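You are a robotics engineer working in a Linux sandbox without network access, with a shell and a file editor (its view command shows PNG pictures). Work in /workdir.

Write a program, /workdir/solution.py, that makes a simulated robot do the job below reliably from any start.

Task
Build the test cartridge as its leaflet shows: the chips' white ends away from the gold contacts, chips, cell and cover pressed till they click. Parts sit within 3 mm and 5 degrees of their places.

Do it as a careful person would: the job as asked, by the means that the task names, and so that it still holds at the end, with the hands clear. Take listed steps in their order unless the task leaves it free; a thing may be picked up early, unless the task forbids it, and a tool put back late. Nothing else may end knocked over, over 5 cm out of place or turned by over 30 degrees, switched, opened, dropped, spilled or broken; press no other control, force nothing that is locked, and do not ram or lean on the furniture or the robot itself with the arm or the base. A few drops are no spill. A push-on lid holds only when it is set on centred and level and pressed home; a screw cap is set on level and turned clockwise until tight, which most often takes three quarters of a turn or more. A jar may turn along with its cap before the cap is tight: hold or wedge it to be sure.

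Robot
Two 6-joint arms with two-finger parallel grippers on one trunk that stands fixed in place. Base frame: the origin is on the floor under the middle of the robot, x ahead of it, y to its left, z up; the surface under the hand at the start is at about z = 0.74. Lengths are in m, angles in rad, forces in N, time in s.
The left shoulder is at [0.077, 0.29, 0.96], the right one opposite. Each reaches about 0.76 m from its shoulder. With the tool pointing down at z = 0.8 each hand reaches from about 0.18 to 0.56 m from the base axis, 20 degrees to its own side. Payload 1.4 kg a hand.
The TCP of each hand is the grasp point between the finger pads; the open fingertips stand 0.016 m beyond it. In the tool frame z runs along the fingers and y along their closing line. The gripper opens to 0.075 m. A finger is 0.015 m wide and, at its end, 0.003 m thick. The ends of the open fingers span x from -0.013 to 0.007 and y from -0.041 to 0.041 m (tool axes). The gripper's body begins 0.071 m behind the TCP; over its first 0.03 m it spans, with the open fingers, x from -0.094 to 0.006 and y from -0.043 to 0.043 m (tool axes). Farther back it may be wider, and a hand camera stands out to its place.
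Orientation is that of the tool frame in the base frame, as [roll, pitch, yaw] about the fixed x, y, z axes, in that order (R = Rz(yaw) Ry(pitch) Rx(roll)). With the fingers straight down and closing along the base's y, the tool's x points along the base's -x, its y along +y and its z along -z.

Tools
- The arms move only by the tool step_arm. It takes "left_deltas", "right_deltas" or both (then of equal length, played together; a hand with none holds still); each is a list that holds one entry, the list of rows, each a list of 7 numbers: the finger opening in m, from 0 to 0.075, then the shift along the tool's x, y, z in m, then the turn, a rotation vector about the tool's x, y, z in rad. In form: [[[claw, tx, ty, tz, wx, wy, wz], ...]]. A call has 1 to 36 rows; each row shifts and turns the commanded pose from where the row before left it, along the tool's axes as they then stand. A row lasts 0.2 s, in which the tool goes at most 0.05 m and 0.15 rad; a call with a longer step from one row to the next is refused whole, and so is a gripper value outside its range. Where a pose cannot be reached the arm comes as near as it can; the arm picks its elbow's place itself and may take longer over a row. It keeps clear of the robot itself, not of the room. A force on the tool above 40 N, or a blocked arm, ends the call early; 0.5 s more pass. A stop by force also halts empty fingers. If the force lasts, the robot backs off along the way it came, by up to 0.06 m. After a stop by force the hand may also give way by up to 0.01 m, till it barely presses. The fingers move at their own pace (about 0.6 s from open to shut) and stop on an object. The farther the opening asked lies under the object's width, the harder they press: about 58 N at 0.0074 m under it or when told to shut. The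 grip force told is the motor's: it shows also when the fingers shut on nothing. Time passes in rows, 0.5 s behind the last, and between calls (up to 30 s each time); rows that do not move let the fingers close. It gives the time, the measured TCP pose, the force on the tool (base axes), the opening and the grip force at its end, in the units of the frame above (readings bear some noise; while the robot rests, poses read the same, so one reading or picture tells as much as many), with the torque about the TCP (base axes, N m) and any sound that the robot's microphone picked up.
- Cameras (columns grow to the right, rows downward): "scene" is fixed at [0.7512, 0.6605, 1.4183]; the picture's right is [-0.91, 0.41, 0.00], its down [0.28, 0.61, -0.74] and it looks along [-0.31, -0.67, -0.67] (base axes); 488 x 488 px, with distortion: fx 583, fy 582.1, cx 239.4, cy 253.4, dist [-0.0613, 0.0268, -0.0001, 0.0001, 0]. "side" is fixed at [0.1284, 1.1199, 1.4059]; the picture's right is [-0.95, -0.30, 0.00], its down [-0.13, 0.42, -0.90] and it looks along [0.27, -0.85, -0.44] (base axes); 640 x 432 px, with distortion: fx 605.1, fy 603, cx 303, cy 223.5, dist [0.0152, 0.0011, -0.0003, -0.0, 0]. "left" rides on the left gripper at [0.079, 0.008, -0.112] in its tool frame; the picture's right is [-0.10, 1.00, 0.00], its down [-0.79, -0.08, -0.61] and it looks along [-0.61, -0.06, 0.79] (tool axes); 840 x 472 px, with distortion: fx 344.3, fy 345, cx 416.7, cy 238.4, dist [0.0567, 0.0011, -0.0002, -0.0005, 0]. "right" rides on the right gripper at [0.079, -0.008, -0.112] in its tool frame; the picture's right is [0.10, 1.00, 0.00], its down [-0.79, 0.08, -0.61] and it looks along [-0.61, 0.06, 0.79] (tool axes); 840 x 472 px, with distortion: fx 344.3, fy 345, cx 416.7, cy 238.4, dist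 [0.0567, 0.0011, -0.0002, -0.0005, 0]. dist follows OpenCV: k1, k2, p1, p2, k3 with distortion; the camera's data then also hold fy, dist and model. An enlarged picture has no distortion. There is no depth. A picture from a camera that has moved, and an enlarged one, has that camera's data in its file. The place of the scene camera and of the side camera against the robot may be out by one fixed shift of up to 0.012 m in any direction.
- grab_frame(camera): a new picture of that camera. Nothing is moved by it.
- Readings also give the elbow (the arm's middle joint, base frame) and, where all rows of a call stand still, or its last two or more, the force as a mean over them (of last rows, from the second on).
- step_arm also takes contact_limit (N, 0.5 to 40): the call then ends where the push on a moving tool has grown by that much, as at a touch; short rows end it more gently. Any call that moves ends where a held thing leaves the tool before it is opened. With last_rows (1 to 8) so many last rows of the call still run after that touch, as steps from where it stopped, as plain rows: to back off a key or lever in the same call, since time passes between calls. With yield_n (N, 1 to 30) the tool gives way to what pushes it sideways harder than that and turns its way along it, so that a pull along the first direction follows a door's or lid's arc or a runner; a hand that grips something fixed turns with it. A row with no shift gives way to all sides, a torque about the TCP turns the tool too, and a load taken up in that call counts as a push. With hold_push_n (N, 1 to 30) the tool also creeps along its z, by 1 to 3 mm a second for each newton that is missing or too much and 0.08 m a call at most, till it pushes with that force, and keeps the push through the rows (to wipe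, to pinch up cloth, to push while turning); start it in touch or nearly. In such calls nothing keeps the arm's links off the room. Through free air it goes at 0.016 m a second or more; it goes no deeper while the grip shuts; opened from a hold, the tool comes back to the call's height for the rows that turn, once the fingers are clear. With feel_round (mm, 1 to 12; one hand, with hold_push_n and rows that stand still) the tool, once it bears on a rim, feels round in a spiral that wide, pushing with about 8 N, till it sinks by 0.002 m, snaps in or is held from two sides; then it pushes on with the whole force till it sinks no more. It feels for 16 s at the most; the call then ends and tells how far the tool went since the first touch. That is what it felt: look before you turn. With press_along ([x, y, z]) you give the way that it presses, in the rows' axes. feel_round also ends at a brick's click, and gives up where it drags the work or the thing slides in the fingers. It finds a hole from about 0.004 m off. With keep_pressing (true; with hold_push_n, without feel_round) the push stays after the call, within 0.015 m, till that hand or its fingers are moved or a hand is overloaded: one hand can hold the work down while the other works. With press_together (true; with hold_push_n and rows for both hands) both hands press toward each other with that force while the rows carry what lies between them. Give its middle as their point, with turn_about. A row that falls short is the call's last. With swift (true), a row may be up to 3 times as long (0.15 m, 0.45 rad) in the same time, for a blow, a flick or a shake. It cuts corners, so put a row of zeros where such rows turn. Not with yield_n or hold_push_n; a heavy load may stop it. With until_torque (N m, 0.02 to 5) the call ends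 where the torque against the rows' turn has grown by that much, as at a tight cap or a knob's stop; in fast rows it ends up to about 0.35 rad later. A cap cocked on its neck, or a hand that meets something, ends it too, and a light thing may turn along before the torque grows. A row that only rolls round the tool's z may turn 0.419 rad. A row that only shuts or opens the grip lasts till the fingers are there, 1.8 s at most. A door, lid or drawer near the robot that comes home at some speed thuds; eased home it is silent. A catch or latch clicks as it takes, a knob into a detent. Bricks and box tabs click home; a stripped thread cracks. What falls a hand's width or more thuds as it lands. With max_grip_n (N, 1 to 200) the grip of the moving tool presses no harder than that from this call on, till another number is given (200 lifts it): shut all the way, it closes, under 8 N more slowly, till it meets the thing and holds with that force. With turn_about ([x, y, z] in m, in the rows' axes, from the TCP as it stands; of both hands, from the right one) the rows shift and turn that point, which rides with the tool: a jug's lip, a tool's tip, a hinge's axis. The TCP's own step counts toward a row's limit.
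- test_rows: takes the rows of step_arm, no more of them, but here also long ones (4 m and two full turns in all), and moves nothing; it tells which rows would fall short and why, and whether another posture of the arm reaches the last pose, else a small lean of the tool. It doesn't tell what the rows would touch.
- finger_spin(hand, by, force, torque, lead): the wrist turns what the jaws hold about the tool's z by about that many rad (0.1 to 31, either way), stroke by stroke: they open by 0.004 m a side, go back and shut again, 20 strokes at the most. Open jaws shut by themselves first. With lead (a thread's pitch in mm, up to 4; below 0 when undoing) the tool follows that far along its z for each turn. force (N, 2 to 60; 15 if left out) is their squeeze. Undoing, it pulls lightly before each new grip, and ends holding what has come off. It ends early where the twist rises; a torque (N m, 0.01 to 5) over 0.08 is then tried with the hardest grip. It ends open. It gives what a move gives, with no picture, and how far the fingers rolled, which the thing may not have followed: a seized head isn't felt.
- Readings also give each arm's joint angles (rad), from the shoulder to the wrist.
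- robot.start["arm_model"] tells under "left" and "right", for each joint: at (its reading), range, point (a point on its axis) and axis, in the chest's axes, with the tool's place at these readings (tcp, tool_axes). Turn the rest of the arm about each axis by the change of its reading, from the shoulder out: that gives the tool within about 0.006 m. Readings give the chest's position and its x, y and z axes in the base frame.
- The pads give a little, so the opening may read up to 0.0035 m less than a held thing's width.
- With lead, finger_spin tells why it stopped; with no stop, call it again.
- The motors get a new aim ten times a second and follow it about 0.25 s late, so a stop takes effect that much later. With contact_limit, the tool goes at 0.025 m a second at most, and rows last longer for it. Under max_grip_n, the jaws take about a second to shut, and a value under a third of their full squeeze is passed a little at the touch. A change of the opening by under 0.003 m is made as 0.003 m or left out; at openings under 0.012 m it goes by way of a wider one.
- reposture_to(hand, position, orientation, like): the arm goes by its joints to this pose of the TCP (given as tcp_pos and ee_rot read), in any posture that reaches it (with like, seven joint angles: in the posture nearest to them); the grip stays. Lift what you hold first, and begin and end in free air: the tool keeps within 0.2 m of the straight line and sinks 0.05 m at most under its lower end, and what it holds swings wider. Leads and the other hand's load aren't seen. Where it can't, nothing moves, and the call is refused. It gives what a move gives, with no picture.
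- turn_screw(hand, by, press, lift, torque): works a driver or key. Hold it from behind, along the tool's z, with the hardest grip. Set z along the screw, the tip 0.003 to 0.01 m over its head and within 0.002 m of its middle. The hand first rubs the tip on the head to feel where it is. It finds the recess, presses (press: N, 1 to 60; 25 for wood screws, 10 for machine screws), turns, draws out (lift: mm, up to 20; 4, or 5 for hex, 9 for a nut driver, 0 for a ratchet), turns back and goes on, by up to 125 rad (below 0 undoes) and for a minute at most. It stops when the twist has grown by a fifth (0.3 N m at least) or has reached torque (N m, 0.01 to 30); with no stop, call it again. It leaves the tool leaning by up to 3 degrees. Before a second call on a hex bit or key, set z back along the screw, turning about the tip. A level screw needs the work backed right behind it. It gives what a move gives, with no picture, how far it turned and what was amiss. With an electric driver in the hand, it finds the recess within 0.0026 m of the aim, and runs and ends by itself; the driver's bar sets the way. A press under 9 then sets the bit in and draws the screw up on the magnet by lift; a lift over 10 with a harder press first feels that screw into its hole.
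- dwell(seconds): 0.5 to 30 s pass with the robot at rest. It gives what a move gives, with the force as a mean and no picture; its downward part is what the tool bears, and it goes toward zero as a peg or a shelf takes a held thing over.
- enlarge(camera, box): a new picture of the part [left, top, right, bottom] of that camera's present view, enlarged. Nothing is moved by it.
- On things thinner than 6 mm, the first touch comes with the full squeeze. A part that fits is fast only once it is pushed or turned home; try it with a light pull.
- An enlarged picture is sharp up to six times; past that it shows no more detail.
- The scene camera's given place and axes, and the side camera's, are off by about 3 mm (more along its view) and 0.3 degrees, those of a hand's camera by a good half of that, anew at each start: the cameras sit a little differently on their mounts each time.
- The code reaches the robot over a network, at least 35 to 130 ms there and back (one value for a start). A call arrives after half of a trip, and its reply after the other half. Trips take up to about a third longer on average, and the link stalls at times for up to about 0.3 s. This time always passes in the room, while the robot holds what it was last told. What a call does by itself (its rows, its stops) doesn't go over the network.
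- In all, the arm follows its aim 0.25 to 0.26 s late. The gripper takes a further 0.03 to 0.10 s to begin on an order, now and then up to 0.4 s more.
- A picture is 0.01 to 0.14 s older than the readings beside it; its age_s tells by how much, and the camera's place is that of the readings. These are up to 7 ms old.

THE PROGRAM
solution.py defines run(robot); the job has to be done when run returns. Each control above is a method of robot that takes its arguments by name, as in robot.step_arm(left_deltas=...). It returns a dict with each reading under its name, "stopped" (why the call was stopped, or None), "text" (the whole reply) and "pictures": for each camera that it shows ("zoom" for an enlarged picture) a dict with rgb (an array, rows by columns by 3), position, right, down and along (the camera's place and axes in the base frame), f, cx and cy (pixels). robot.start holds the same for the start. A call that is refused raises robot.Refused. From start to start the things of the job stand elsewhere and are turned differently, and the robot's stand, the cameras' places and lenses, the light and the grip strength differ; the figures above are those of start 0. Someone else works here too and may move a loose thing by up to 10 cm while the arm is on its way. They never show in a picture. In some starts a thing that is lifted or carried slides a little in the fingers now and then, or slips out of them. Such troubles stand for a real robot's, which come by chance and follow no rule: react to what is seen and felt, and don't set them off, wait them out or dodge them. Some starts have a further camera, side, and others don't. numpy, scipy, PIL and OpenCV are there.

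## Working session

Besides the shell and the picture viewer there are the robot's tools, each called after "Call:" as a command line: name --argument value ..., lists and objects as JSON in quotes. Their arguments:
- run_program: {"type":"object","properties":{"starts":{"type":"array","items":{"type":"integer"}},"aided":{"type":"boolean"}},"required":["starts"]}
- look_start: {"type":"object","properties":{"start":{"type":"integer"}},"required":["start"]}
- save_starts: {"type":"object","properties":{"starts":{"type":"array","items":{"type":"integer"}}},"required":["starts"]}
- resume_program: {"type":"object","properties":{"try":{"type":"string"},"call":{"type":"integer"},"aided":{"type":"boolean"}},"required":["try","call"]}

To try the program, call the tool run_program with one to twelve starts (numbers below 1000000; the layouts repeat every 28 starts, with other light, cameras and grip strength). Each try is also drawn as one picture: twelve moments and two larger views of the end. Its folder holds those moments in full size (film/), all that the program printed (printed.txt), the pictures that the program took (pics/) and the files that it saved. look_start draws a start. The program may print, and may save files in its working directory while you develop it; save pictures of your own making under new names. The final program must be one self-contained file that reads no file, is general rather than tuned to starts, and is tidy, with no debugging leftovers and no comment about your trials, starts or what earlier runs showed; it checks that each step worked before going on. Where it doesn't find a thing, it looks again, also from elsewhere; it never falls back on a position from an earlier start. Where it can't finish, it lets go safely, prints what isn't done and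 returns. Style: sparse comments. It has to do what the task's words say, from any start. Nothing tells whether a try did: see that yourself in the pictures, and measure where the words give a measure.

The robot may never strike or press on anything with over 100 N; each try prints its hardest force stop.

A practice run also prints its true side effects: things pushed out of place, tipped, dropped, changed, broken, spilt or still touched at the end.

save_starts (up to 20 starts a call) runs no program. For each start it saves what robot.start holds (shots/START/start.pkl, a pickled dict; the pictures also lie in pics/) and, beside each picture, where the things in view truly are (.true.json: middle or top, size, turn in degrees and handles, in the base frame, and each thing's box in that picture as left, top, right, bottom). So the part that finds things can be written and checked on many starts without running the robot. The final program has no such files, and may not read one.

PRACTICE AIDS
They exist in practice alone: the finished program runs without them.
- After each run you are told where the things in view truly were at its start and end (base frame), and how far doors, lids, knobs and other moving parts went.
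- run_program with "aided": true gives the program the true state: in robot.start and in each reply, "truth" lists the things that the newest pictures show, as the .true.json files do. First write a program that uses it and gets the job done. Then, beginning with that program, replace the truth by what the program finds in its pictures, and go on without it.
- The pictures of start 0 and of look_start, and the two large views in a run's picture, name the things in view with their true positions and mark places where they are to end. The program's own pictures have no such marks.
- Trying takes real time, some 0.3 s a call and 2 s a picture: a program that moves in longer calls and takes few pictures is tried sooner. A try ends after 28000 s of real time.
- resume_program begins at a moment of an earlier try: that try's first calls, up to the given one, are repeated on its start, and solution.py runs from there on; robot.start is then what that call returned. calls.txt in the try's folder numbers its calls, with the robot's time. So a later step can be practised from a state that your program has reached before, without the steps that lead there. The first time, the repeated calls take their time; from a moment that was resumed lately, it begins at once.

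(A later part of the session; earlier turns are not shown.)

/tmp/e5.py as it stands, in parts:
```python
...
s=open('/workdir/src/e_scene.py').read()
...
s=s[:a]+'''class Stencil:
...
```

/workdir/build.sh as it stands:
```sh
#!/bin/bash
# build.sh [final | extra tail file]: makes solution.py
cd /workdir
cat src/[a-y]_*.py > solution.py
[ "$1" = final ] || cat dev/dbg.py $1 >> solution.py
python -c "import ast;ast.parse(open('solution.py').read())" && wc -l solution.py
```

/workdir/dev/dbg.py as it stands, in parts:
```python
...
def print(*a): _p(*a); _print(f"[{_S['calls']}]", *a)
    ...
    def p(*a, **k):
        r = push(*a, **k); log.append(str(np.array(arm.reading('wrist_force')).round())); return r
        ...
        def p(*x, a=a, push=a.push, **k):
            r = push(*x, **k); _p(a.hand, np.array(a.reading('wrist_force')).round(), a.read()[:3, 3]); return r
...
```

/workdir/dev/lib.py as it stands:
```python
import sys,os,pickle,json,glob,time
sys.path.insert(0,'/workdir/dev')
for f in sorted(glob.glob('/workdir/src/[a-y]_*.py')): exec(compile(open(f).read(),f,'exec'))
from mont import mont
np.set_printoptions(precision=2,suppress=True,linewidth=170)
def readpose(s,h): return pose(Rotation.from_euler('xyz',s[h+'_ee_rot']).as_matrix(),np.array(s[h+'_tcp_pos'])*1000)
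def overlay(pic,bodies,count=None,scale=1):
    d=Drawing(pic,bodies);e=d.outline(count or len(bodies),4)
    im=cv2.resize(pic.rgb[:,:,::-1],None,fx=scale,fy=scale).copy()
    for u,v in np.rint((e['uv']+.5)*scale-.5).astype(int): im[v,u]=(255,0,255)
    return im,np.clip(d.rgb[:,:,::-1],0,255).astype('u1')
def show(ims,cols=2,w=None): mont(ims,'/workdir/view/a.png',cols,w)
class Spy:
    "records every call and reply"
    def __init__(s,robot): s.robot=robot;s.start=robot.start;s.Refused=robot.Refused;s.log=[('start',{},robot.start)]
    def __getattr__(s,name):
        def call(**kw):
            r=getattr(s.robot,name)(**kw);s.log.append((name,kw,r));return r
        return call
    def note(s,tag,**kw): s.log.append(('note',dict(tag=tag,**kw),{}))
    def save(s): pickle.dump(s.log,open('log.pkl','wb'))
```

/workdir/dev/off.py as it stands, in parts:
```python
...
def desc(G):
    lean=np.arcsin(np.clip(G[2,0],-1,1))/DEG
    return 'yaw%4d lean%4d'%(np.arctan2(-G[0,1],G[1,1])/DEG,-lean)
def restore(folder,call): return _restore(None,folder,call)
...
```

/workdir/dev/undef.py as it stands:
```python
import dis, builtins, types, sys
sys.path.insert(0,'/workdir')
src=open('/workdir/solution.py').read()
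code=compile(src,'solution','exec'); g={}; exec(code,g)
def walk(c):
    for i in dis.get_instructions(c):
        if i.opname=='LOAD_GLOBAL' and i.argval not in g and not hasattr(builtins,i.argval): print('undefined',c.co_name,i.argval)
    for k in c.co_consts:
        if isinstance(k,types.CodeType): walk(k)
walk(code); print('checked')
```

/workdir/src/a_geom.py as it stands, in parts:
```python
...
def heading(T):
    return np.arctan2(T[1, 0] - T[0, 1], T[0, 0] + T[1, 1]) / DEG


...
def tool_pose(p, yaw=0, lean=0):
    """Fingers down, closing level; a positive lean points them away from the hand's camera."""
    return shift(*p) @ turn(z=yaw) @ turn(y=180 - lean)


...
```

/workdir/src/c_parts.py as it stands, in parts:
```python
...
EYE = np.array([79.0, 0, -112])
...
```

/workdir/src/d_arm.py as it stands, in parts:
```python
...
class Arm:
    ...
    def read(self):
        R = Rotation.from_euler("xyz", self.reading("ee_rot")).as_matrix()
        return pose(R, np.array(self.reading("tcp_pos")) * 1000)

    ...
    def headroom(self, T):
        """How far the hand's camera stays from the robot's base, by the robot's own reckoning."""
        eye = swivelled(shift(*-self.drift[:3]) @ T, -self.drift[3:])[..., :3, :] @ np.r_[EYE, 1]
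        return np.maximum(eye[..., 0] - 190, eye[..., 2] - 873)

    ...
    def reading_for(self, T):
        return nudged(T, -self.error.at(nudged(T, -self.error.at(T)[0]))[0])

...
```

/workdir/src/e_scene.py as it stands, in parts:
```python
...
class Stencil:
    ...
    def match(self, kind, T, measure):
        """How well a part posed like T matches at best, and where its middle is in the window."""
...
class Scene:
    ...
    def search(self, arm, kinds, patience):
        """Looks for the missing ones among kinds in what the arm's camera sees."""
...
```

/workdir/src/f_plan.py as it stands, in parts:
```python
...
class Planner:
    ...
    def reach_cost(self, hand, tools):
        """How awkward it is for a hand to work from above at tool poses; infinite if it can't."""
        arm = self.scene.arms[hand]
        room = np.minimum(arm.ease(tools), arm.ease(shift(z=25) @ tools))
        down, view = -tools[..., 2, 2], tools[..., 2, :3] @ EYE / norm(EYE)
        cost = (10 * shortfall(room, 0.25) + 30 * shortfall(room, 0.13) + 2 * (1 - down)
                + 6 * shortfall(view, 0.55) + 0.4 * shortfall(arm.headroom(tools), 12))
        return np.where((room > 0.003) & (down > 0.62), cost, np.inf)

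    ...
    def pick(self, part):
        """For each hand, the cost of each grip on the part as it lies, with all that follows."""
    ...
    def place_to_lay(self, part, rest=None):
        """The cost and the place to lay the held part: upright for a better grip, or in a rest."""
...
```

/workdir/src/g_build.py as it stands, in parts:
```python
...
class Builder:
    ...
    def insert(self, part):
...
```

```bash
cd /workdir/dev && cat > /tmp/t.py <<'E'
import sys; sys.path.insert(0,'/workdir/dev')
from off import *
b=restore('062_start150',184)
part=[p for p in b.scene.parts if p.kind.name=='picture chip'][0]
for h,a in b.arms.items(): print(h,a.drift)
c=b.plan.pick(part)
for h in c:
    for k in np.argsort(c[h])[:4]:
        T=part.T@part.kind.grips[k]; print(h,'%.2f'%c[h][k],desc(T),T[:3,3],'head %.0f'%b.arms[h].headroom(T))
a=b.arms['left']
T=tool_pose((315.5,-45.6,763.2),-15,20); print('old',a.headroom(T), a.reading_for(T)@np.r_[EYE,1])
b=restore('062_start150',175)
part=[p for p in b.scene.parts if p.kind.name=='picture chip'][0]
cost,place=b.plan.place_to_lay(part); print(cost,place[:3,3],heading(place))
E
python /tmp/t.py
```

```text
[184] left [ 6.91 18.69 -9.72  2.79  5.4  -0.8 ]
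[184] right [ 8.59  7.56  3.97  1.37 -2.36 -0.65]
[184] left 2.37 yaw-104 lean  25 [317.66 -42.84 764.53] head 142
[184] left 2.95 yaw-104 lean  30 [317.87 -42.05 764.39] head 145
[184] left 2.99 yaw-104 lean  25 [317.65 -42.83 765.43] head 142
[184] left 3.55 yaw-104 lean  30 [317.86 -42.04 765.29] head 145
[184] right 6.92 yaw  75 lean  39 [315.5  -51.02 763.77] head 85
[184] right 7.54 yaw  75 lean  39 [315.49 -51.02 764.67] head 85
[184] right 7.64 yaw  75 lean  44 [315.26 -51.95 763.26] head 84
[184] right 8.24 yaw  75 lean  44 [315.25 -51.94 764.16] head 84
[184] old 2.6498072834251047 [185.47 -40.16 842.68   1.  ]
[175] 1.7016601120283332 [318.52 -46.72 740.  ] -75.03380516111598
```

```bash
cd /workdir && sed -i 's/0.4 \* shortfall(arm.headroom(tools), 12)/0.3 * shortfall(arm.headroom(tools), 20)/' src/f_plan.py && ./build.sh && cd dev && python /tmp/t.py && cd .. && python dev/undef.py; python dev/lint.py
```

```text
2444 solution.py
[184] left [ 6.91 18.69 -9.72  2.79  5.4  -0.8 ]
[184] right [ 8.59  7.56  3.97  1.37 -2.36 -0.65]
[184] left 2.37 yaw-104 lean  25 [317.66 -42.84 764.53] head 142
[184] left 2.95 yaw-104 lean  30 [317.87 -42.05 764.39] head 145
[184] left 2.99 yaw-104 lean  25 [317.65 -42.83 765.43] head 142
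[184] left 3.55 yaw-104 lean  30 [317.86 -42.04 765.29] head 145
[184] right 6.92 yaw  75 lean  39 [315.5  -51.02 763.77] head 85
[184] right 7.54 yaw  75 lean  39 [315.49 -51.02 764.67] head 85
[184] right 7.64 yaw  75 lean  44 [315.26 -51.95 763.26] head 84
[184] right 8.24 yaw  75 lean  44 [315.25 -51.94 764.16] head 84
[184] old 2.6498072834251047 [185.47 -40.16 842.68   1.  ]
[175] 1.7016601120283332 [318.52 -46.72 740.  ] -60.03380516111594
checked
unused _
unused _
unused _
unused _
unused _
unused _
unused _
unused _
unused _
unused _
unused _
unused _
unused _
unused _
unused _
unused _
unused _
unused _restore
unused const _DUMP
unused local _restore start
unused local __getattr__ s
```

Call:
run_program --starts '[150,151,152,153,154,155,156,157,158,159,160,161]'

```text
start 150: the program ran to its end; ended at 440 s after 342 calls; force stops 0; side effects: none; picture: runs/064_start150/film.png
truly, at the start (base frame, m): cartridge board middle [0.573, 0.205, 0.767], turned -90.0 degrees; program chip middle [0.517, 0.198, 0.756], turned 44.0 degrees; picture chip middle [0.387, 0.095, 0.745], turned 2.0 degrees; memory chip middle [0.429, 0.217, 0.756], turned -158.0 degrees; logic chip middle [0.48, -0.105, 0.763], turned -90.0 degrees; coin cell middle [0.48, -0.175, 0.763], turned -90.0 degrees; cartridge cover middle [0.573, -0.165, 0.761], turned -90.0 degrees
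truly, at the end (base frame, m): cartridge board middle [0.51, 0.019, 0.762], turned -90.0 degrees; program chip middle [0.515, 0.064, 0.765], turned -90.0 degrees; picture chip middle [0.515, 0.041, 0.766], turned -90.0 degrees; memory chip middle [0.515, 0.018, 0.765], turned -90.0 degrees; logic chip middle [0.515, 0.0, 0.765], turned -90.0 degrees; coin cell middle [0.517, -0.023, 0.765], turned -90.0 degrees; cartridge cover middle [0.511, 0.02, 0.764], turned -90.0 degrees
[342] The cartridge is built.

start 151: the program ran to its end; ended at 437 s after 335 calls; force stops 0; side effects: none; picture: runs/064_start151/film.png
truly, at the start (base frame, m): cartridge board middle [0.573, 0.255, 0.767], turned -90.0 degrees; program chip middle [0.439, 0.107, 0.756], turned -124.0 degrees; picture chip middle [0.549, 0.384, 0.745], turned 159.0 degrees; memory chip middle [0.448, 0.314, 0.756], turned -27.0 degrees; logic chip middle [0.48, -0.055, 0.763], turned -90.0 degrees; coin cell middle [0.48, -0.125, 0.763], turned -90.0 degrees; cartridge cover middle [0.582, -0.145, 0.761], turned 32.0 degrees
truly, at the end (base frame, m): cartridge board middle [0.51, 0.07, 0.762], turned -90.0 degrees; program chip middle [0.514, 0.115, 0.766], turned -90.0 degrees; picture chip middle [0.514, 0.092, 0.765], turned -90.0 degrees; memory chip middle [0.514, 0.069, 0.765], turned -90.0 degrees; logic chip middle [0.514, 0.05, 0.766], turned -90.0 degrees; coin cell middle [0.516, 0.028, 0.765], turned -90.0 degrees; cartridge cover middle [0.51, 0.07, 0.764], turned -90.0 degrees
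[269] Trouble: stopped in row 15 (right hand): the held thing left the tool; the commanded pose is now the measured one
[335] The cartridge is built.

start 152: the program ran to its end; ended at 602 s after 466 calls; force stops 0; side effects: none; picture: runs/064_start152/film.png
truly, at the start (base frame, m): cartridge board middle [0.573, 0.255, 0.767], turned -90.0 degrees; program chip middle [0.555, 0.359, 0.752], turned 150.0 degrees; picture chip middle [0.4, -0.001, 0.745], turned -3.0 degrees; memory chip middle [0.513, 0.222, 0.756], turned 49.0 degrees; logic chip middle [0.48, -0.055, 0.763], turned -90.0 degrees; coin cell middle [0.48, -0.125, 0.763], turned -90.0 degrees; cartridge cover middle [0.573, -0.115, 0.761], turned -90.0 degrees
truly, at the end (base frame, m): cartridge board middle [0.51, 0.07, 0.762], turned -90.0 degrees; program chip middle [0.514, 0.114, 0.766], turned -90.0 degrees; picture chip middle [0.514, 0.092, 0.766], turned -90.0 degrees; memory chip middle [0.514, 0.069, 0.765], turned -90.0 degrees; logic chip middle [0.514, 0.05, 0.766], turned -90.0 degrees; coin cell middle [0.516, 0.028, 0.765], turned -90.0 degrees; cartridge cover middle [0.511, 0.07, 0.764], turned -90.0 degrees
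[466] The cartridge is built.

start 153: the program ran to its end; ended at 424 s after 331 calls; force stops 0; side effects: none; picture: runs/064_start153/film.png
truly, at the start (base frame, m): cartridge board middle [0.573, 0.255, 0.767], turned -90.0 degrees; program chip middle [0.437, 0.105, 0.756], turned -39.0 degrees; picture chip middle [0.389, 0.188, 0.745], turned -42.0 degrees; memory chip middle [0.428, -0.014, 0.756], turned -26.0 degrees; logic chip middle [0.48, -0.055, 0.763], turned -90.0 degrees; coin cell middle [0.48, -0.125, 0.763], turned -90.0 degrees; cartridge cover middle [0.591, -0.071, 0.761], turned 134.0 degrees; cartridge bottom shell middle [0.51, 0.07, 0.757], turned -90.0 degrees; cartridge kit board middle [0.525, 0.07, 0.751], turned -90.0 degrees
truly, at the end (base frame, m): cartridge board middle [0.51, 0.069, 0.762], turned -90.0 degrees; program chip middle [0.515, 0.114, 0.765], turned -90.0 degrees; picture chip middle [0.515, 0.091, 0.765], turned -90.0 degrees; memory chip middle [0.515, 0.068, 0.765], turned -90.0 degrees; logic chip middle [0.515, 0.05, 0.765], turned -90.0 degrees; coin cell middle [0.516, 0.027, 0.765], turned -90.0 degrees; cartridge cover middle [0.511, 0.07, 0.764], turned -90.0 degrees
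[221] Trouble: the coin cell is not where it was
[331] The cartridge is built.

start 154: the program ran to its end; ended at 749 s after 592 calls; force stops 0; side effects: none; picture: runs/064_start154/film.png
truly, at the start (base frame, m): cartridge board middle [0.573, 0.205, 0.767], turned -90.0 degrees; program chip middle [0.406, 0.081, 0.749], turned -55.0 degrees; picture chip middle [0.433, 0.032, 0.756], turned 94.0 degrees; memory chip middle [0.452, 0.128, 0.764], turned 92.0 degrees; logic chip middle [0.48, -0.105, 0.763], turned -90.0 degrees; coin cell middle [0.48, -0.175, 0.763], turned -90.0 degrees; cartridge cover middle [0.573, -0.165, 0.761], turned -90.0 degrees
truly, at the end (base frame, m): cartridge board middle [0.51, 0.019, 0.762], turned -90.0 degrees; program chip middle [0.514, 0.064, 0.765], turned -90.0 degrees; picture chip middle [0.515, 0.041, 0.766], turned -90.0 degrees; memory chip middle [0.515, 0.018, 0.766], turned -90.0 degrees; logic chip middle [0.515, 0.0, 0.766], turned -90.0 degrees; coin cell middle [0.516, -0.023, 0.765], turned -90.0 degrees; cartridge cover middle [0.511, 0.019, 0.764], turned -90.0 degrees
[185] Trouble: the big chip could not be gripped where it lay
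[335] Trouble: the program chip does not sit in its place
[364] Trouble: the place for the program chip is not to be seen
[379] Trouble: the board is not where it was
[429] Trouble: the program chip is not where it was
[533] Trouble: the cover is not where it was
[592] The cartridge is built.

start 155: the program ran to its end; ended at 527 s after 410 calls; force stops 0; side effects: none; picture: runs/064_start155/film.png
truly, at the start (base frame, m): cartridge board middle [0.573, 0.205, 0.767], turned -90.0 degrees; program chip middle [0.438, 0.156, 0.756], turned 0.0 degrees; picture chip middle [0.406, -0.131, 0.745], turned -10.0 degrees; memory chip middle [0.65, 0.314, 0.745], turned -132.0 degrees; logic chip middle [0.48, -0.105, 0.763], turned -90.0 degrees; coin cell middle [0.48, -0.175, 0.763], turned -90.0 degrees; cartridge cover middle [0.563, -0.148, 0.761], turned 61.0 degrees; cartridge bottom shell middle [0.51, 0.02, 0.757], turned -90.0 degrees; cartridge kit board middle [0.525, 0.02, 0.751], turned -90.0 degrees
truly, at the end (base frame, m): cartridge board middle [0.511, 0.019, 0.762], turned -90.0 degrees; program chip middle [0.515, 0.064, 0.766], turned -90.0 degrees; picture chip middle [0.515, 0.041, 0.766], turned -90.0 degrees; memory chip middle [0.515, 0.018, 0.765], turned -90.0 degrees; logic chip middle [0.515, -0.001, 0.765], turned -91.0 degrees; coin cell middle [0.516, -0.023, 0.765], turned -91.0 degrees; cartridge cover middle [0.511, 0.019, 0.764], turned -90.0 degrees
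[76] Trouble: the program chip is not where it was
[345] Trouble: stopped in row 2 (right hand): the held thing left the tool; the commanded pose is now the measured one
[410] The cartridge is built.

start 156: the program ran to its end; ended at 612 s after 452 calls; force stops 0; side effects: none; picture: runs/064_start156/film.png
truly, at the start (base frame, m): cartridge board middle [0.523, 0.205, 0.767], turned -90.0 degrees; program chip middle [0.344, 0.167, 0.745], turned 6.0 degrees; picture chip middle [0.488, 0.297, 0.756], turned 117.0 degrees; memory chip middle [0.342, 0.251, 0.745], turned -21.0 degrees; logic chip middle [0.43, -0.105, 0.763], turned -90.0 degrees; coin cell middle [0.43, -0.175, 0.763], turned -90.0 degrees; cartridge cover middle [0.557, 0.019, 0.761], turned 80.0 degrees; cartridge bottom shell middle [0.46, 0.02, 0.757], turned -90.0 degrees; cartridge kit board middle [0.475, 0.02, 0.751], turned -90.0 degrees
truly, at the end (base frame, m): cartridge board middle [0.461, 0.02, 0.762], turned -90.0 degrees; program chip middle [0.465, 0.065, 0.766], turned -90.0 degrees; picture chip middle [0.465, 0.042, 0.766], turned -90.0 degrees; memory chip middle [0.465, 0.019, 0.765], turned -90.0 degrees; logic chip middle [0.465, 0.001, 0.765], turned -90.0 degrees; coin cell middle [0.467, -0.022, 0.765], turned -91.0 degrees; cartridge cover middle [0.46, 0.02, 0.764], turned -90.0 degrees
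[59] Trouble: the board slipped out of the fingers
[248] Trouble: the big chip slipped out of the fingers
[452] The cartridge is built.

start 157: the program ran to its end; ended at 723 s after 531 calls; force stops 0; side effects: none; picture: runs/064_start157/film.png
truly, at the start (base frame, m): cartridge board middle [0.573, 0.305, 0.767], turned -90.0 degrees; program chip middle [0.652, 0.357, 0.745], turned -14.0 degrees; picture chip middle [0.444, 0.314, 0.759], turned 60.0 degrees; memory chip middle [0.596, 0.443, 0.745], turned -129.0 degrees; logic chip middle [0.48, -0.005, 0.763], turned -90.0 degrees; coin cell middle [0.48, -0.075, 0.763], turned -90.0 degrees; cartridge cover middle [0.603, 0.012, 0.761], turned -106.0 degrees
truly, at the end (base frame, m): cartridge board middle [0.51, 0.12, 0.762], turned -90.0 degrees; program chip middle [0.514, 0.165, 0.765], turned -90.0 degrees; picture chip middle [0.514, 0.142, 0.765], turned -90.0 degrees; memory chip middle [0.514, 0.119, 0.765], turned -90.0 degrees; logic chip middle [0.514, 0.101, 0.765], turned -90.0 degrees; coin cell middle [0.516, 0.078, 0.765], turned -90.0 degrees; cartridge cover middle [0.51, 0.12, 0.764], turned -90.0 degrees; cartridge bottom shell middle [0.51, 0.12, 0.757], turned -90.0 degrees; cartridge kit board middle [0.525, 0.12, 0.751], turned -90.0 degrees
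[70] Trouble: stopped in row 9 (left hand): the held thing left the tool; the commanded pose is now the measured one
[114] Trouble: the picture chip is not where it was
[276] Trouble: the big chip could not be gripped where it lay
[531] The cartridge is built.

start 158: the program ran to its end; ended at 595 s after 422 calls; force stops 0; side effects: none; picture: runs/064_start158/film.png
truly, at the start (base frame, m): cartridge board middle [0.573, 0.155, 0.767], turned -90.0 degrees; program chip middle [0.409, 0.159, 0.745], turned 165.0 degrees; picture chip middle [0.396, -0.153, 0.745], turned -25.0 degrees; memory chip middle [0.544, 0.281, 0.745], turned -102.0 degrees; logic chip middle [0.48, -0.155, 0.763], turned -90.0 degrees; coin cell middle [0.48, -0.225, 0.763], turned -90.0 degrees; cartridge cover middle [0.6, 0.006, 0.761], turned 96.0 degrees; cartridge bottom shell middle [0.51, -0.03, 0.757], turned -90.0 degrees; cartridge kit board middle [0.525, -0.03, 0.751], turned -90.0 degrees
truly, at the end (base frame, m): cartridge board middle [0.511, -0.03, 0.762], turned -90.0 degrees; program chip middle [0.515, 0.015, 0.765], turned -90.0 degrees; picture chip middle [0.515, -0.008, 0.765], turned -90.0 degrees; memory chip middle [0.515, -0.031, 0.765], turned -90.0 degrees; logic chip middle [0.515, -0.05, 0.765], turned -91.0 degrees; coin cell middle [0.517, -0.072, 0.765], turned -90.0 degrees; cartridge cover middle [0.511, -0.03, 0.764], turned -90.0 degrees
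[362] Trouble: stopped in row 18 (left hand): the held thing left the tool; the commanded pose is now the measured one
[422] The cartridge is built.

start 159: the program ran to its end; ended at 362 s after 277 calls; force stops 0; side effects: none; picture: runs/064_start159/film.png
truly, at the start (base frame, m): cartridge board middle [0.523, 0.205, 0.767], turned -90.0 degrees; program chip middle [0.381, 0.046, 0.756], turned -30.0 degrees; picture chip middle [0.46, 0.186, 0.764], turned 93.0 degrees; memory chip middle [0.385, 0.24, 0.756], turned 25.0 degrees; logic chip middle [0.43, -0.105, 0.763], turned -90.0 degrees; coin cell middle [0.43, -0.175, 0.763], turned -90.0 degrees; cartridge cover middle [0.535, -0.174, 0.761], turned 149.0 degrees; cartridge bottom shell middle [0.46, 0.02, 0.757], turned -90.0 degrees; cartridge kit board middle [0.475, 0.02, 0.751], turned -90.0 degrees; cartridge leaflet middle [0.715, 0.02, 0.873], turned -90.0 degrees
truly, at the end (base frame, m): cartridge board middle [0.46, 0.02, 0.762], turned -90.0 degrees; program chip middle [0.464, 0.065, 0.765], turned -90.0 degrees; picture chip middle [0.465, 0.042, 0.765], turned -90.0 degrees; memory chip middle [0.464, 0.019, 0.765], turned -90.0 degrees; logic chip middle [0.464, 0.001, 0.765], turned -90.0 degrees; coin cell middle [0.466, -0.022, 0.765], turned -90.0 degrees; cartridge cover middle [0.461, 0.021, 0.764], turned -90.0 degrees
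[277] The cartridge is built.

start 160: the program ran to its end; ended at 462 s after 377 calls; force stops 0; side effects: none; picture: runs/064_start160/film.png
truly, at the start (base frame, m): cartridge board middle [0.573, 0.105, 0.767], turned -90.0 degrees; program chip middle [0.444, 0.041, 0.756], turned -164.0 degrees; picture chip middle [0.535, 0.011, 0.756], turned 106.0 degrees; memory chip middle [0.436, 0.143, 0.756], turned -34.0 degrees; logic chip middle [0.48, -0.205, 0.763], turned -90.0 degrees; coin cell middle [0.48, -0.275, 0.763], turned -90.0 degrees; cartridge cover middle [0.563, -0.223, 0.761], turned -74.0 degrees
truly, at the end (base frame, m): cartridge board middle [0.51, -0.08, 0.762], turned -90.0 degrees; program chip middle [0.515, -0.035, 0.765], turned -90.0 degrees; picture chip middle [0.515, -0.058, 0.765], turned -90.0 degrees; memory chip middle [0.514, -0.081, 0.765], turned -90.0 degrees; logic chip middle [0.514, -0.1, 0.765], turned -91.0 degrees; coin cell middle [0.516, -0.122, 0.765], turned -90.0 degrees; cartridge cover middle [0.511, -0.08, 0.764], turned -90.0 degrees; cartridge bottom shell middle [0.511, -0.08, 0.757], turned -90.0 degrees
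[377] The cartridge is built.

start 161: the program ran to its end; ended at 432 s after 356 calls; force stops 0; side effects: none; picture: runs/064_start161/film.png
truly, at the start (base frame, m): cartridge board middle [0.523, 0.205, 0.767], turned -90.0 degrees; program chip middle [0.345, 0.176, 0.745], turned 153.0 degrees; picture chip middle [0.45, 0.18, 0.756], turned -80.0 degrees; memory chip middle [0.394, 0.076, 0.756], turned 103.0 degrees; logic chip middle [0.43, -0.105, 0.763], turned -90.0 degrees; coin cell middle [0.43, -0.175, 0.763], turned -90.0 degrees; cartridge cover middle [0.523, -0.165, 0.761], turned -90.0 degrees; cartridge bottom shell middle [0.46, 0.02, 0.757], turned -90.0 degrees; cartridge kit board middle [0.475, 0.02, 0.751], turned -90.0 degrees; cartridge leaflet middle [0.71, -0.037, 0.873], turned -96.0 degrees
truly, at the end (base frame, m): cartridge board middle [0.461, 0.02, 0.762], turned -90.0 degrees; program chip middle [0.465, 0.065, 0.765], turned -89.0 degrees; picture chip middle [0.465, 0.042, 0.766], turned -90.0 degrees; memory chip middle [0.465, 0.019, 0.766], turned -90.0 degrees; logic chip middle [0.465, 0.001, 0.765], turned -90.0 degrees; coin cell middle [0.467, -0.022, 0.765], turned -89.0 degrees; cartridge cover middle [0.461, 0.02, 0.764], turned -90.0 degrees
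[356] The cartridge is built.
```

```bash
cd /workdir; awk -F'[][]' '$2>=150 && $2<=470' runs/064_start154/log.txt | cut -c1-230
```

```text
[151]   home 2 [1.3 1.1 1.5] [-0.7 -0.2  0.2  0.1 -0.1 -0.1] look 0.81
[156]   gripped 14.6 [-0.6  0.5 -1.   0.1 -0.1  0. ]
[158] INSERT memory chip [369.1 127.2 755.4] yaw 60 tilt 0 t=204 real=449
[167]   home 3 [-0.9  0.1  1.5] [0.6 0.3 1.1] [-0.1 -0.2  0.7 -0.   0.  -0.1] look 0.85
[169]   misfit [0.3 5.1 0.2] [-0.2  0.1  5.1 -0.  -0.2 -0.1]
[172]   *** heard: snap
[175]   bear False [ 2. -1.  7.] [ 2. -2. 13.] [-1. -0. 15.] grip 51 [501.7  20.4 785.4] yaw -1 tilt 159
[178] misfit [0.5 0.9 0.7] [ 0.5  0.   0.9 -0.  -0.7 -0.4]
[178] PICK big chip [394.4  87.4 751.7] yaw -145 tilt 117 t=225 real=503
[178]   DISLODGE big chip [394.4  87.4 751.7] yaw -145 tilt 117 t=225 real=503
[183]     home 1  [-0.3  0.7  1.1  0.3 -0.1 -0.2] look 0.89
[185] Trouble: the big chip could not be gripped where it lay
[185] RECOVER t=237 real=519
[188] kit [517.7  21.1 751. ] yaw 0 tilt 0 0.1
[189] search left [339.6 101.3 903.5] yaw -0 tilt 175
[191] FOUND big chip [390.1  94.1 750.1] yaw -152 tilt 180
[191] identify program chip [392.5  94.8 740. ] True (0.9s)
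[191] PICK big chip [390.1  94.1 750.1] yaw -152 tilt 180 t=246 real=532
[194]   close left w 15.8 [389.3  93.7 756.2] yaw 28 tilt 175
[198]   home 2 [1.3 1.1 1.4] [-0.4  0.2  0.  -0.  -0.3  0.4] look 0.86
[201]   gripped 15.2 [-0.7  1.3 -0.2  0.1 -0.5  0.3]
[203] HAND_OVER big chip [387.   94.1 764.3] yaw -151 tilt 179 t=260 real=556
[208]   look right wide [0. 0. 0. 0. 0. 0.] 0.76 23
[210]   look again right wide [0. 0. 0. 0. 0. 0.] 0.77 21
[211]   read True big chip -> program chip [ -0.   -3.    0.  -21.7 171.3  48.4]
[211]   close right w 36.5 [371.  -18.4 859.9] yaw 87 tilt 103
[215]   home 2 [ 0.  -0.6  2.4] [-0.3  0.1 -1.   0.2 -0.1  0.3] look 0.77
[218]   gripped 36.0 [ 0.1  0.7 -0.7 -0.  -0.6 -0. ]
[222] LAY_DOWN program chip [369.7   0.5 862.1] yaw -59 tilt 107 t=292 real=610
[231]   find program chip True [-2.9  0.5 -0.  -0.2 -0.2 15.4] 0.94 416
[231] PICK program chip [366.9 -11.  740. ] yaw 46 tilt 0 t=305 real=634
[235]   close left w 36.5 [365.1  -9.5 763.2] yaw -45 tilt 160
[237]   home 1  [ 0.5  0.8  1.8 -0.   0.5 -0. ] look 0.83
[240]   gripped 35.7 [ 0.3  0.9 -0.4  0.   0.4  0. ]
[242] INSERT program chip [366.9 -10.9 755.6] yaw 46 tilt 0 t=322 real=656
[249]   find program chip True [-0.1 -0.6  1.2 -6.6  0.3 -0.4] 0.81 326
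[255]   home 5 [0.4 1.1 2.4] [ 0.4 -0.9  0.2] [-0.5 -1.2  1. ] [ 0.3 -1.4  1.4] [-0.1  0.4  0.1 -0.3  0.1 -0.5] look 0.77
[257]   find program chip True [ 0.1  0.9 -1.2  7.3 -0.2  0.2] 0.87 377
[257]   misfit [1.8 6.4 7. ] [-0.6  1.6  6.4  7.  -0.1 -0.2]
[260]   home 1  [-0.3 -0.3  1.8  0.2 -0.2  0. ] look 0.80
[262]   misfit [1.6 5.5 0.3] [-1.6  0.   5.5 -0.3  0.1 -0.1]
[274]   bear False [ 5. -1.  6.] [ 3.  0. 16.] [-3.  2. 20.] [ 1.  1. 23.] [-3.  2. 28.] [-5.  2. 30.] grip 40 [502.9  69.2 787.3] yaw -90 tilt 161
[277]   find program chip True [-0.6  1.9  0.3  0.8 13.4 -0.5] 0.90 393
[277] misfit [ 2.1  4.7 13.8] [-1.6  0.1  4.7 -0.2 13.8 -0.1]
[277] PRESS program chip [502.9  66.6 764.6] yaw -0 tilt 14 t=359 real=758
[281]   home 1  [-0.5  0.3  2.  -0.2  0.1 -0.3] look 0.76
[293]   bear False [ 4. -1.  4.] [ 4. -0. 13.] [ 3. -2. 16.] [-5.  3. 20.] [-1.  2. 25.] [-4.  2. 28.] grip 0 [503.6  67.2 791.1] yaw -91 tilt 160
[295]   misfit [ 2.   4.2 12.4] [-1.6  0.1  4.2 -0.5 12.4  0.1]
[297]   home 1  [-0.2  0.4  0.4 -0.1  0.3 -0.2] look 0.77
[311]   bear False [2. 0. 3.] [-2.  2. 10.] [ 1.  0. 15.] [-0.  2. 20.] [ 1.  0. 25.] [-1.  2. 27.] [-1.  2. 30.] grip 0 [503.9  66.9 790.5] yaw -90 tilt 160
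[313]   misfit [1.9 2.9 8.3] [-1.6 -0.   2.9 -0.2  8.3  0.4]
[317]   home 2 [-1.3  0.1  0.9] [-0.1  0.7  0.3  0.1 -0.   0.1] look 0.76
[333]   bear False [0. 0. 2.] [ 5. -2. 13.] [ 2. -1. 16.] [-4.  3. 20.] [-2.  2. 24.] [-4.  3. 29.] [-4.  3. 29.] [-1.  2. 30.] grip 0 [504.9  67.9 790.6] yaw -90 tilt 160
[335]   misfit [1.5 2.7 7.8] [-1.2 -0.   2.7  0.1  7.8  0.5]
[335] Trouble: the program chip does not sit in its place
[335] RECOVER t=411 real=883
[338] kit [517.1  19.9 751. ] yaw 0 tilt 0 0.1
[338] ORIENT t=417 real=890
[340]   look right wide [-8.7  0.5 -3.  -1.8 -0.2  0.8] 0.82 812
[345]   look left wide [-6.8  6.2 -2.6  3.1 -0.7  0.3] 0.80 876
[347] misfit [1.5 2.7 7.8] [-1.2 -0.   2.7  0.1  7.8  0.5]
[347] PICK program chip [503.2  66.4 762.6] yaw 0 tilt 8 t=433 real=908
[350]   close left w 15.8 [496.8  66.3 787. ] yaw 0 tilt 167
[354]   home 2 [0.5 2.3 1.3] [-1.2 -0.3 -1.2 -0.1  0.1 -0.1] look 0.79
[357]   gripped 13.3 [-0.4 -0.3  0.3  0.1 -0.1 -0.3]
[359] INSERT program chip [502.8  65.  776.3] yaw -0 tilt 8 t=447 real=933
[361]   look left wide [ 1.4  2.1 -0.9  0.1  0.3  0.3] 0.46 769
[362]   look left zoom [0. 0. 0. 0. 0. 0.] 0.14 250
[363]   look again left wide [-0.2  0.  -0.1 -0.   0.  -0. ] 0.47 778
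[364]   look left zoom [0. 0. 0. 0. 0. 0.] 0.14 243
[364] Trouble: the place for the program chip is not to be seen
[364] RECOVER t=450 real=943
[366]   SET_ASIDE program chip [504.2  68.4 799.9] yaw 0 tilt 1 t=453 real=946
[367]     kit [518.9  21.1 751. ] yaw 0 tilt 0 0.1
[369]     TEXT stopped in row 11 (left hand): the force on the tool changed by as much as was asked; the commanded pose now lies on the row's line, as far along as the tool got
[369]     STOP stopped in row 11 (left hand): the force on the tool changed by as much as was asked; the 
[373]   RESTATE
[374] kit [517.6  19.6 751. ] yaw 0 tilt 0 0.1
[374] misfit [0.7 0.  0. ] [-0.  -0.6  0.   0.   0.  -0.2]
[374] INSPECT board [500.3  21.5 758. ] yaw -0 tilt 0 t=467 real=967
[377]   find board False [-2.6  1.8 -1.3  0.   0.1  0.2] 0.07 171
[379]   find board False [-2.1  0.8 -9.9 -0.4  0.2  1.4] 0.09 150
[379] Trouble: the board is not where it was
[379] RECOVER t=472 real=978
[382] kit [516.6  19.6 751. ] yaw 0 tilt 0 0.1
[383] search left [426.1  22.  894.1] yaw -0 tilt 165
[385] find board False [-0.8  0.1 -1.6 -0.  -0.1 -0.1] 0.01 16
[386] find board False [-1.4  0.9  0.4  0.6 -0.4  0.5] 0.09 266
[387] find board False [-0.7  0.9 -0.5  0.2 -0.7  0.3] 0.09 242
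[388] FOUND board [508.9  95.8 759.4] yaw -45 tilt 6
[388] identify board [497.4  83.2 751. ] True (1.8s)
[389] FOUND program chip [542.2 125.1 758.4] yaw -45 tilt 7
[389] identify program chip [544.4 127.8 751. ] True (1.3s)
[389] PICK board [508.9  95.8 759.4] yaw -45 tilt 6 t=486 real=1003
[396]   close right w 38.0 [507.3  89.2 779.1] yaw 45 tilt 143
[400]   home 2 [-0.6  0.2  3.3] [-0.2 -0.4 -1.1 -0.2  0.   0.2] look 0.82
[402]   find board True [ 0.1  0.1  0.3  0.  -0.  -0. ] 0.60 1217
[403]   gripped 36.9 [-0.2  0.5 -1.3 -0.2 -0.1  0.3]
[405]   find board True [-0.2  0.5 -0.1 -0.1 -0.1  0.5] 0.59 1059
[405] INSERT board [507.7  93.9 772. ] yaw -45 tilt 9 t=516 real=1040
[418]   home 5 [ 0.9 -2.5  2. ] [-0.8 -0.6 -0.5] [-0.5  1.6  1.5] [-1.1  0.7 -0.2] [-0.4 -0.   0.7 -0.1  0.2  0. ] look 0.62
[420]   misfit [ 0.4 -0.1  0.1] [ 0.1  0.4 -0.1 -0.   0.1  0. ]
[423] misfit [0.4 0.  0. ] [ 0.2  0.3  0.  -0.   0.   0. ]
[423] PICK program chip [542.2 125.1 758.4] yaw -45 tilt 7 t=538 real=1101
[427]   find program chip False [ 0.6 -0.3 -0.  -3.  -6.8 -0. ] 0.00 0
[429]   find program chip False [ 0.6 -0.3 -0.  -3.  -6.8 -0. ] 0.00 0
[429] Trouble: the program chip is not where it was
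[429] RECOVER t=548 real=1117
[432] kit [517.9  20.5 751. ] yaw 0 tilt 0 0.0
[432] ORIENT t=554 real=1124
[434]   look right wide [-8.7  0.4 -3.1 -1.8 -0.1  0.9] 0.83 846
[439]   look left wide [-6.8  6.2 -2.3  3.2 -0.7  0.4] 0.81 889
[442] search left [481.7 124.7 898.8] yaw 0 tilt 170
[444] find program chip True [-1.4  0.4  0.7  5.3  7.3  0.5] 0.88 268
[444] FOUND program chip [503.   67.8 764. ] yaw 1 tilt 9
[444] misfit [1.7 4.1 9. ] [-1.4  0.4  4.1  5.3  7.3  0.5]
[444] INSPECT program chip [503.   67.8 764. ] yaw 1 tilt 9 t=574 real=1147
[447] misfit [0.6 2.8 8.7] [-0.5 -0.   2.8  5.2  7.1  0.4]
[447] PRESS program chip [503.9  67.4 762.7] yaw 0 tilt 9 t=577 real=1153
[453]   home 2 [1.  1.5 1.4] [-0.1 -0.3  1.3 -0.2  0.1 -0.2] look 0.68
[457]   *** heard: snap
[461]   bear False [4. 0. 5.] [ 2. -0. 11.] [ 0.  1. 14.] [ 2.  0. 16.] grip 0 [504.3  66.8 790.5] yaw -90 tilt 160
[463]   find program chip True [ 0.2  0.  -2.7 -6.  -7.  -0.2] 0.96 303
[463] PICK logic chip [ 471.  -102.5  758. ] yaw -0 tilt 0 t=595 real=1185
[467]   close right w 26.4 [ 469.8 -106.1  780.9] yaw 90 tilt 150
[469]   home 1  [-0.4  0.5  2.3 -0.5 -0.3  0.2] look 0.85
```

```bash
cd /workdir && cat > /tmp/q.py <<'E'
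import re,glob,numpy as np
rows=[]
for f in sorted(glob.glob('runs/0[4-6]*_start*/log.txt')):
    L=open(f).read().split('\n'); name=None; last=None; snap=False
    for i,l in enumerate(L):
        m=re.match(r'\[ *\d+\] (INSERT|PRESS|PICK|RECOVER|INSPECT) ?(\w+ ?\w*)?',l)
        if m:
            name=m.group(2) if m.group(1)=='INSERT' else None; last=None; snap=False
        if not name: continue
        m=re.search(r'misfit \[(.*?)\] \[(.*?)\]',l)
        if m: last=[float(x) for x in (m.group(1)+' '+m.group(2)).split()]
        if 'heard: snap' in l: snap=True
        if '  bear ' in l and last:
            rows.append((f[5:17],name,snap,last)); name=None
import collections
for kind in ('chip','logic','coin'):
    R=[r for r in rows if (kind in r[1] and not (kind=='chip' and 'logic' in r[1]))]
    a=np.array([r[3][0] for r in R]); s=np.array([r[2] for r in R])
    print(kind,len(R),s.mean())
    for lo,hi in ((0,.5),(.5,.8),(.8,1.1),(1.1,1.3),(1.3,1.5),(1.5,1.8)):
        k=(a>=lo)&(a<hi); print('  ',lo,hi,k.sum(),(~s[k]).sum())
    for r in R:
        if not r[2] and kind!='coin': print('    ',r[0],r[1],r[3])
E
python /tmp/q.py | head -90
```

```text
chip 377 0.8541114058355438
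   0 0.5 249 24
   0.5 0.8 96 22
   0.8 1.1 29 8
   1.1 1.3 1 0
   1.3 1.5 1 0
   1.5 1.8 1 1
     043_start41/ program chip [0.6, 4.8, 0.5, 0.6, 0.0, 4.8, 0.3, -0.4, -0.2]
     043_start43/ memory chip [0.6, 4.9, 0.1, 0.6, 0.0, 4.9, -0.0, -0.1, -0.2]
     043_start45/ program chip [0.5, 4.5, 0.9, 0.5, 0.1, 4.5, 0.8, -0.3, 0.1]
     043_start46/ memory chip [0.5, 5.1, 0.2, 0.4, -0.0, 5.1, -0.1, -0.1, 0.4]
     043_start50/ picture chip [0.3, 4.8, 0.5, 0.3, 0.0, 4.8, -0.4, -0.3, -0.2]
     047_start52/ picture chip [0.7, 5.2, 1.4, 0.7, -0.0, 5.2, 1.4, 0.0, -0.1]
     047_start53/ memory chip [0.4, 4.8, 0.5, 0.4, 0.0, 4.8, -0.1, -0.5, 0.1]
     047_start55/ memory chip [1.0, 5.2, 1.3, 1.0, -0.1, 5.2, 1.3, -0.2, -0.2]
     047_start56/ program chip [0.3, 4.7, 0.2, 0.2, -0.1, 4.7, 0.1, -0.1, 0.2]
     047_start57/ memory chip [0.7, 4.9, 0.4, 0.7, 0.0, 4.9, -0.0, -0.4, -0.2]
     047_start58/ picture chip [0.7, 5.1, 0.3, 0.6, 0.0, 5.1, 0.1, -0.2, 0.5]
     047_start58/ program chip [0.9, 4.7, 0.1, -0.9, 0.0, 4.7, 0.0, -0.1, -0.2]
     047_start70/ picture chip [0.3, 5.1, 0.4, 0.3, 0.0, 5.1, -0.2, -0.4, 0.2]
     047_start75/ picture chip [0.1, 4.3, 0.4, -0.1, -0.0, 4.3, 0.4, -0.2, 0.1]
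     048_start62/ memory chip [0.2, 4.8, 0.2, 0.2, -0.0, 4.8, -0.1, 0.1, -0.1]
     048_start64/ memory chip [0.8, 4.6, 0.2, 0.8, 0.0, 4.6, 0.1, -0.1, 0.1]
     048_start74/ memory chip [0.1, 5.2, 0.4, 0.0, -0.1, 5.2, 0.4, -0.2, 0.0]
     049_start76/ program chip [0.9, 4.7, 0.4, 0.9, -0.0, 4.7, 0.3, -0.3, -0.2]
     049_start76/ memory chip [0.2, 5.1, 0.2, 0.1, -0.0, 5.1, 0.2, 0.1, -0.1]
     049_start80/ picture chip [0.3, 5.0, 1.6, 0.3, 0.1, 5.0, 1.5, -0.5, -0.2]
     049_start81/ memory chip [1.0, 4.8, 0.4, 1.0, -0.0, 4.8, 0.2, -0.4, 0.1]
     049_start83/ picture chip [0.2, 5.1, 0.3, 0.2, 0.1, 5.1, 0.1, -0.3, 0.1]
     049_start83/ memory chip [0.7, 5.4, 0.5, 0.6, -0.1, 5.4, 0.5, -0.0, 0.2]
     049_start84/ picture chip [0.7, 4.8, 0.7, 0.7, 0.1, 4.8, -0.6, -0.4, 0.2]
     049_start85/ memory chip [0.4, 4.9, 0.3, 0.4, 0.1, 4.9, 0.1, -0.2, -0.2]
     049_start86/ picture chip [0.8, 5.2, 0.4, 0.7, 0.0, 5.2, 0.1, -0.4, 0.5]
     050_start89/ program chip [0.1, 4.8, 0.3, 0.1, 0.0, 4.8, 0.2, 0.3, -0.1]
     050_start94/ memory chip [0.1, 5.2, 0.4, 0.0, 0.0, 5.2, 0.2, -0.3, 0.2]
     050_start99/ picture chip [0.5, 4.7, 0.6, 0.4, 0.1, 4.7, 0.6, -0.1, 0.1]
     050_start99/ memory chip [0.7, 5.4, 0.3, 0.7, 0.0, 5.4, -0.1, -0.3, -0.0]
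     054_start102 picture chip [0.3, 5.1, 0.3, 0.3, -0.0, 5.1, 0.2, -0.3, 0.1]
     054_start104 memory chip [0.6, 4.9, 0.2, 0.6, -0.0, 4.9, -0.0, -0.2, -0.1]
     054_start104 picture chip [0.7, 4.7, 0.6, 0.6, 0.0, 4.7, 0.1, -0.6, 0.2]
     054_start108 picture chip [0.7, 4.7, 0.5, 0.7, 0.0, 4.7, 0.3, -0.4, 0.2]
     054_start109 memory chip [0.2, 5.0, 0.4, 0.1, 0.0, 5.0, -0.2, -0.3, -0.2]
     055_start105 picture chip [0.3, 4.8, 0.3, -0.3, 0.1, 4.8, 0.1, -0.2, -0.0]
     055_start108 picture chip [0.8, 5.0, 0.5, 0.8, -0.0, 5.0, 0.4, -0.2, -0.2]
     055_start114 program chip [0.5, 5.2, 0.2, -0.5, 0.0, 5.2, -0.1, -0.1, 0.2]
     055_start120 memory chip [0.2, 5.2, 0.2, -0.2, -0.0, 5.2, 0.1, -0.2, 0.2]
     060_start121 picture chip [0.1, 4.8, 0.1, -0.0, -0.0, 4.8, 0.1, -0.1, 0.2]
     061_start134 picture chip [0.3, 4.3, 0.2, -0.3, -0.0, 4.3, -0.1, -0.1, 0.2]
     061_start136 picture chip [0.1, 4.9, 0.8, -0.1, -0.0, 4.9, 0.8, -0.1, 0.1]
     061_start137 memory chip [0.2, 4.7, 0.3, -0.2, 0.0, 4.7, -0.3, -0.1, 0.1]
     062_start132 program chip [0.5, 4.8, 0.4, -0.5, -0.1, 4.8, 0.4, -0.2, 0.1]
     062_start140 memory chip [0.8, 5.0, 0.2, -0.8, 0.1, 5.0, -0.1, -0.2, 0.0]
     062_start142 picture chip [0.4, 4.8, 0.7, 0.3, -0.0, 4.8, 0.5, -0.4, -0.3]
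     062_start143 program chip [0.7, 4.9, 0.2, -0.7, 0.0, 4.9, 0.1, -0.1, -0.0]
     064_start152 program chip [0.6, 4.4, 0.5, -0.6, 0.0, 4.4, -0.5, 0.2, 0.1]
     064_start154 program chip [1.6, 5.5, 0.3, -1.6, 0.0, 5.5, -0.3, 0.1, -0.1]
     064_start155 memory chip [0.3, 4.8, 0.5, 0.3, 0.0, 4.8, -0.1, -0.5, -0.0]
     064_start158 memory chip [0.2, 5.1, 0.9, -0.2, -0.0, 5.1, 0.8, -0.4, 0.0]
     064_start158 picture chip [0.6, 4.8, 0.3, 0.5, -0.0, 4.8, 0.0, -0.3, -0.2]
     064_start160 program chip [0.5, 5.0, 0.5, -0.4, -0.1, 5.0, 0.5, -0.2, 0.2]
     064_start160 memory chip [0.7, 4.8, 0.3, -0.7, -0.0, 4.8, -0.0, -0.3, -0.0]
     064_start161 program chip [0.7, 4.8, 0.4, 0.7, -0.1, 4.8, -0.0, -0.4, 0.2]
logic 128 0.890625
   0 0.5 80 9
   0.5 0.8 42 4
   0.8 1.1 6 1
   1.1 1.3 0 0
   1.3 1.5 0 0
   1.5 1.8 0 0
     043_start43/ logic chip [0.4, 5.3, 0.0, 0.4, -0.0, 5.3, -0.0, -0.0, -0.3]
     043_start51/ logic chip [0.3, 4.7, 0.3, 0.2, -0.1, 4.7, -0.0, -0.3, -0.3]
     047_start58/ logic chip [0.3, 4.8, 0.3, 0.3, -0.1, 4.8, 0.0, -0.3, -0.1]
     048_start64/ logic chip [0.7, 5.1, 2.6, 0.7, 0.1, 5.1, 2.6, -0.1, -0.0]
     049_start77/ logic chip [0.3, 4.4, 0.8, 0.2, 0.1, 4.4, 0.5, -0.6, 0.2]
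     049_start79/ logic chip [0.5, 4.7, 0.7, 0.5, -0.1, 4.7, -0.2, -0.6, -0.3]
     049_start83/ logic chip [0.7, 4.8, 0.7, 0.7, -0.1, 4.8, 0.7, -0.4, 0.1]
     050_start95/ logic chip [0.2, 4.7, 0.3, -0.0, 0.1, 4.7, 0.2, -0.2, 0.5]
     054_start112 logic chip [0.2, 4.8, 2.8, -0.0, -0.1, 4.8, -2.8, 0.5, -0.4]
     055_start107 logic chip [0.2, 5.0, 0.8, 0.1, -0.1, 5.0, 0.7, -0.4, -0.2]
     055_start118 logic chip [0.2, 4.7, 0.8, 0.1, -0.1, 4.7, -0.0, -0.8, -0.2]
     056_start115 logic chip [0.8, 5.1, 0.1, -0.8, 0.0, 5.1, 0.1, -0.0, 0.2]
     062_start141 logic chip [0.7, 5.6, 6.6, 0.3, 0.5, 5.6, 6.5, -0.6, 0.7]
     062_start145 logic chip [0.1, 4.5, 2.3, 0.0, 0.1, 4.5, -2.3, -0.3, -0.1]
coin 120 0.8916666666666667
   0 0.5 49 6
   0.5 0.8 62 5
   0.8 1.1 6 1
   1.1 1.3 2 0
   1.3 1.5 0 0
   1.5 1.8 1 1
```

```bash
cd /workdir && cat > /tmp/q2.py <<'E'
import re,glob,numpy as np,collections
rows=collections.defaultdict(list)
for f in sorted(glob.glob('runs/0[5-6]*_start*/log.txt')):
    L=open(f).read().split('\n'); name=None
    for i,l in enumerate(L):
        m=re.match(r'\[ *\d+\] (INSERT|PRESS|PICK|RECOVER|INSPECT) ?(\w+ ?\w*)?',l)
        if m: name=m.group(2).split()[0] if m.group(1)=='INSERT' else None
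        if not name: continue
        m=re.search(r'\]   misfit \[(.*?)\] \[(.*?)\]',l)
        if m: rows[name].append((f[5:17],[float(x) for x in (m.group(1)+' '+m.group(2)).split()]))
for k,R in rows.items():
    a=np.array([r[1][0] for r in R]); print(k,len(R),np.percentile(a,[50,90,97,100]))
    for r in R:
        if r[1][0]>1.15: print('   ',r)
E
python /tmp/q2.py | head -70
```

```text
board 80 [0.5 0.7 0.8 0.8]
picture 78 [0.35 0.73 0.9  1.  ]
memory 78 [0.35  0.7   0.869 1.4  ]
    ('064_start156', [1.4, 5.3, 0.3, -1.4, 0.0, 5.3, -0.3, -0.1, 0.0])
program 79 [0.4   0.72  1.362 1.8  ]
    ('050_start92/', [1.6, 6.4, 7.7, -0.7, 1.3, 6.4, 7.7, -0.1, 0.1])
    ('064_start154', [1.8, 6.4, 7.0, -0.6, 1.6, 6.4, 7.0, -0.1, -0.2])
    ('064_start154', [1.6, 5.5, 0.3, -1.6, 0.0, 5.5, -0.3, 0.1, -0.1])
logic 81 [0.3  0.7  0.86 1.5 ]
    ('054_start112', [1.5, 5.9, 11.7, -0.0, 1.0, 5.9, 11.7, 0.1, 1.8])
coin 82 [0.5  2.18 2.5  2.8 ]
    ('055_start119', [2.8, 0.1, 0.8, -0.6, -2.7, 0.1, -0.7, 0.4, 0.1])
    ('055_start119', [2.8, 0.0, 0.8, -0.5, -2.7, 0.0, -0.8, 0.2, -0.2])
    ('055_start119', [2.2, 0.2, 0.7, -0.2, -2.1, 0.2, -0.6, 0.0, 0.2])
    ('055_start119', [2.4, -0.1, 0.6, -0.6, -2.3, -0.1, -0.4, 0.5, 0.1])
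    ('055_start119', [2.2, 0.0, 0.5, -0.7, -2.1, 0.0, -0.5, 0.1, 0.1])
    ('055_start119', [2.4, -0.1, 0.7, -0.6, -2.3, -0.1, -0.7, 0.1, 0.1])
    ('055_start119', [2.5, 0.3, 0.5, -0.1, -2.4, 0.3, -0.5, -0.1, -0.2])
    ('055_start119', [2.5, 0.2, 0.8, -0.1, -2.4, 0.2, -0.7, -0.2, 0.3])
    ('055_start119', [2.0, 0.4, 0.7, -0.1, -2.0, 0.4, -0.6, -0.3, -0.0])
    ('055_start119', [2.4, 0.4, 0.7, -0.1, -2.3, 0.4, -0.6, -0.2, 0.3])
    ('060_start123', [1.2, 0.9, 0.2, -0.1, -1.1, 0.9, 0.1, -0.2, -0.3])
    ('062_start148', [1.6, 4.0, 0.3, -0.3, -1.4, 4.0, -0.1, -0.3, -0.5])
cover 78 [0.5  0.73 0.8  1.  ]
```

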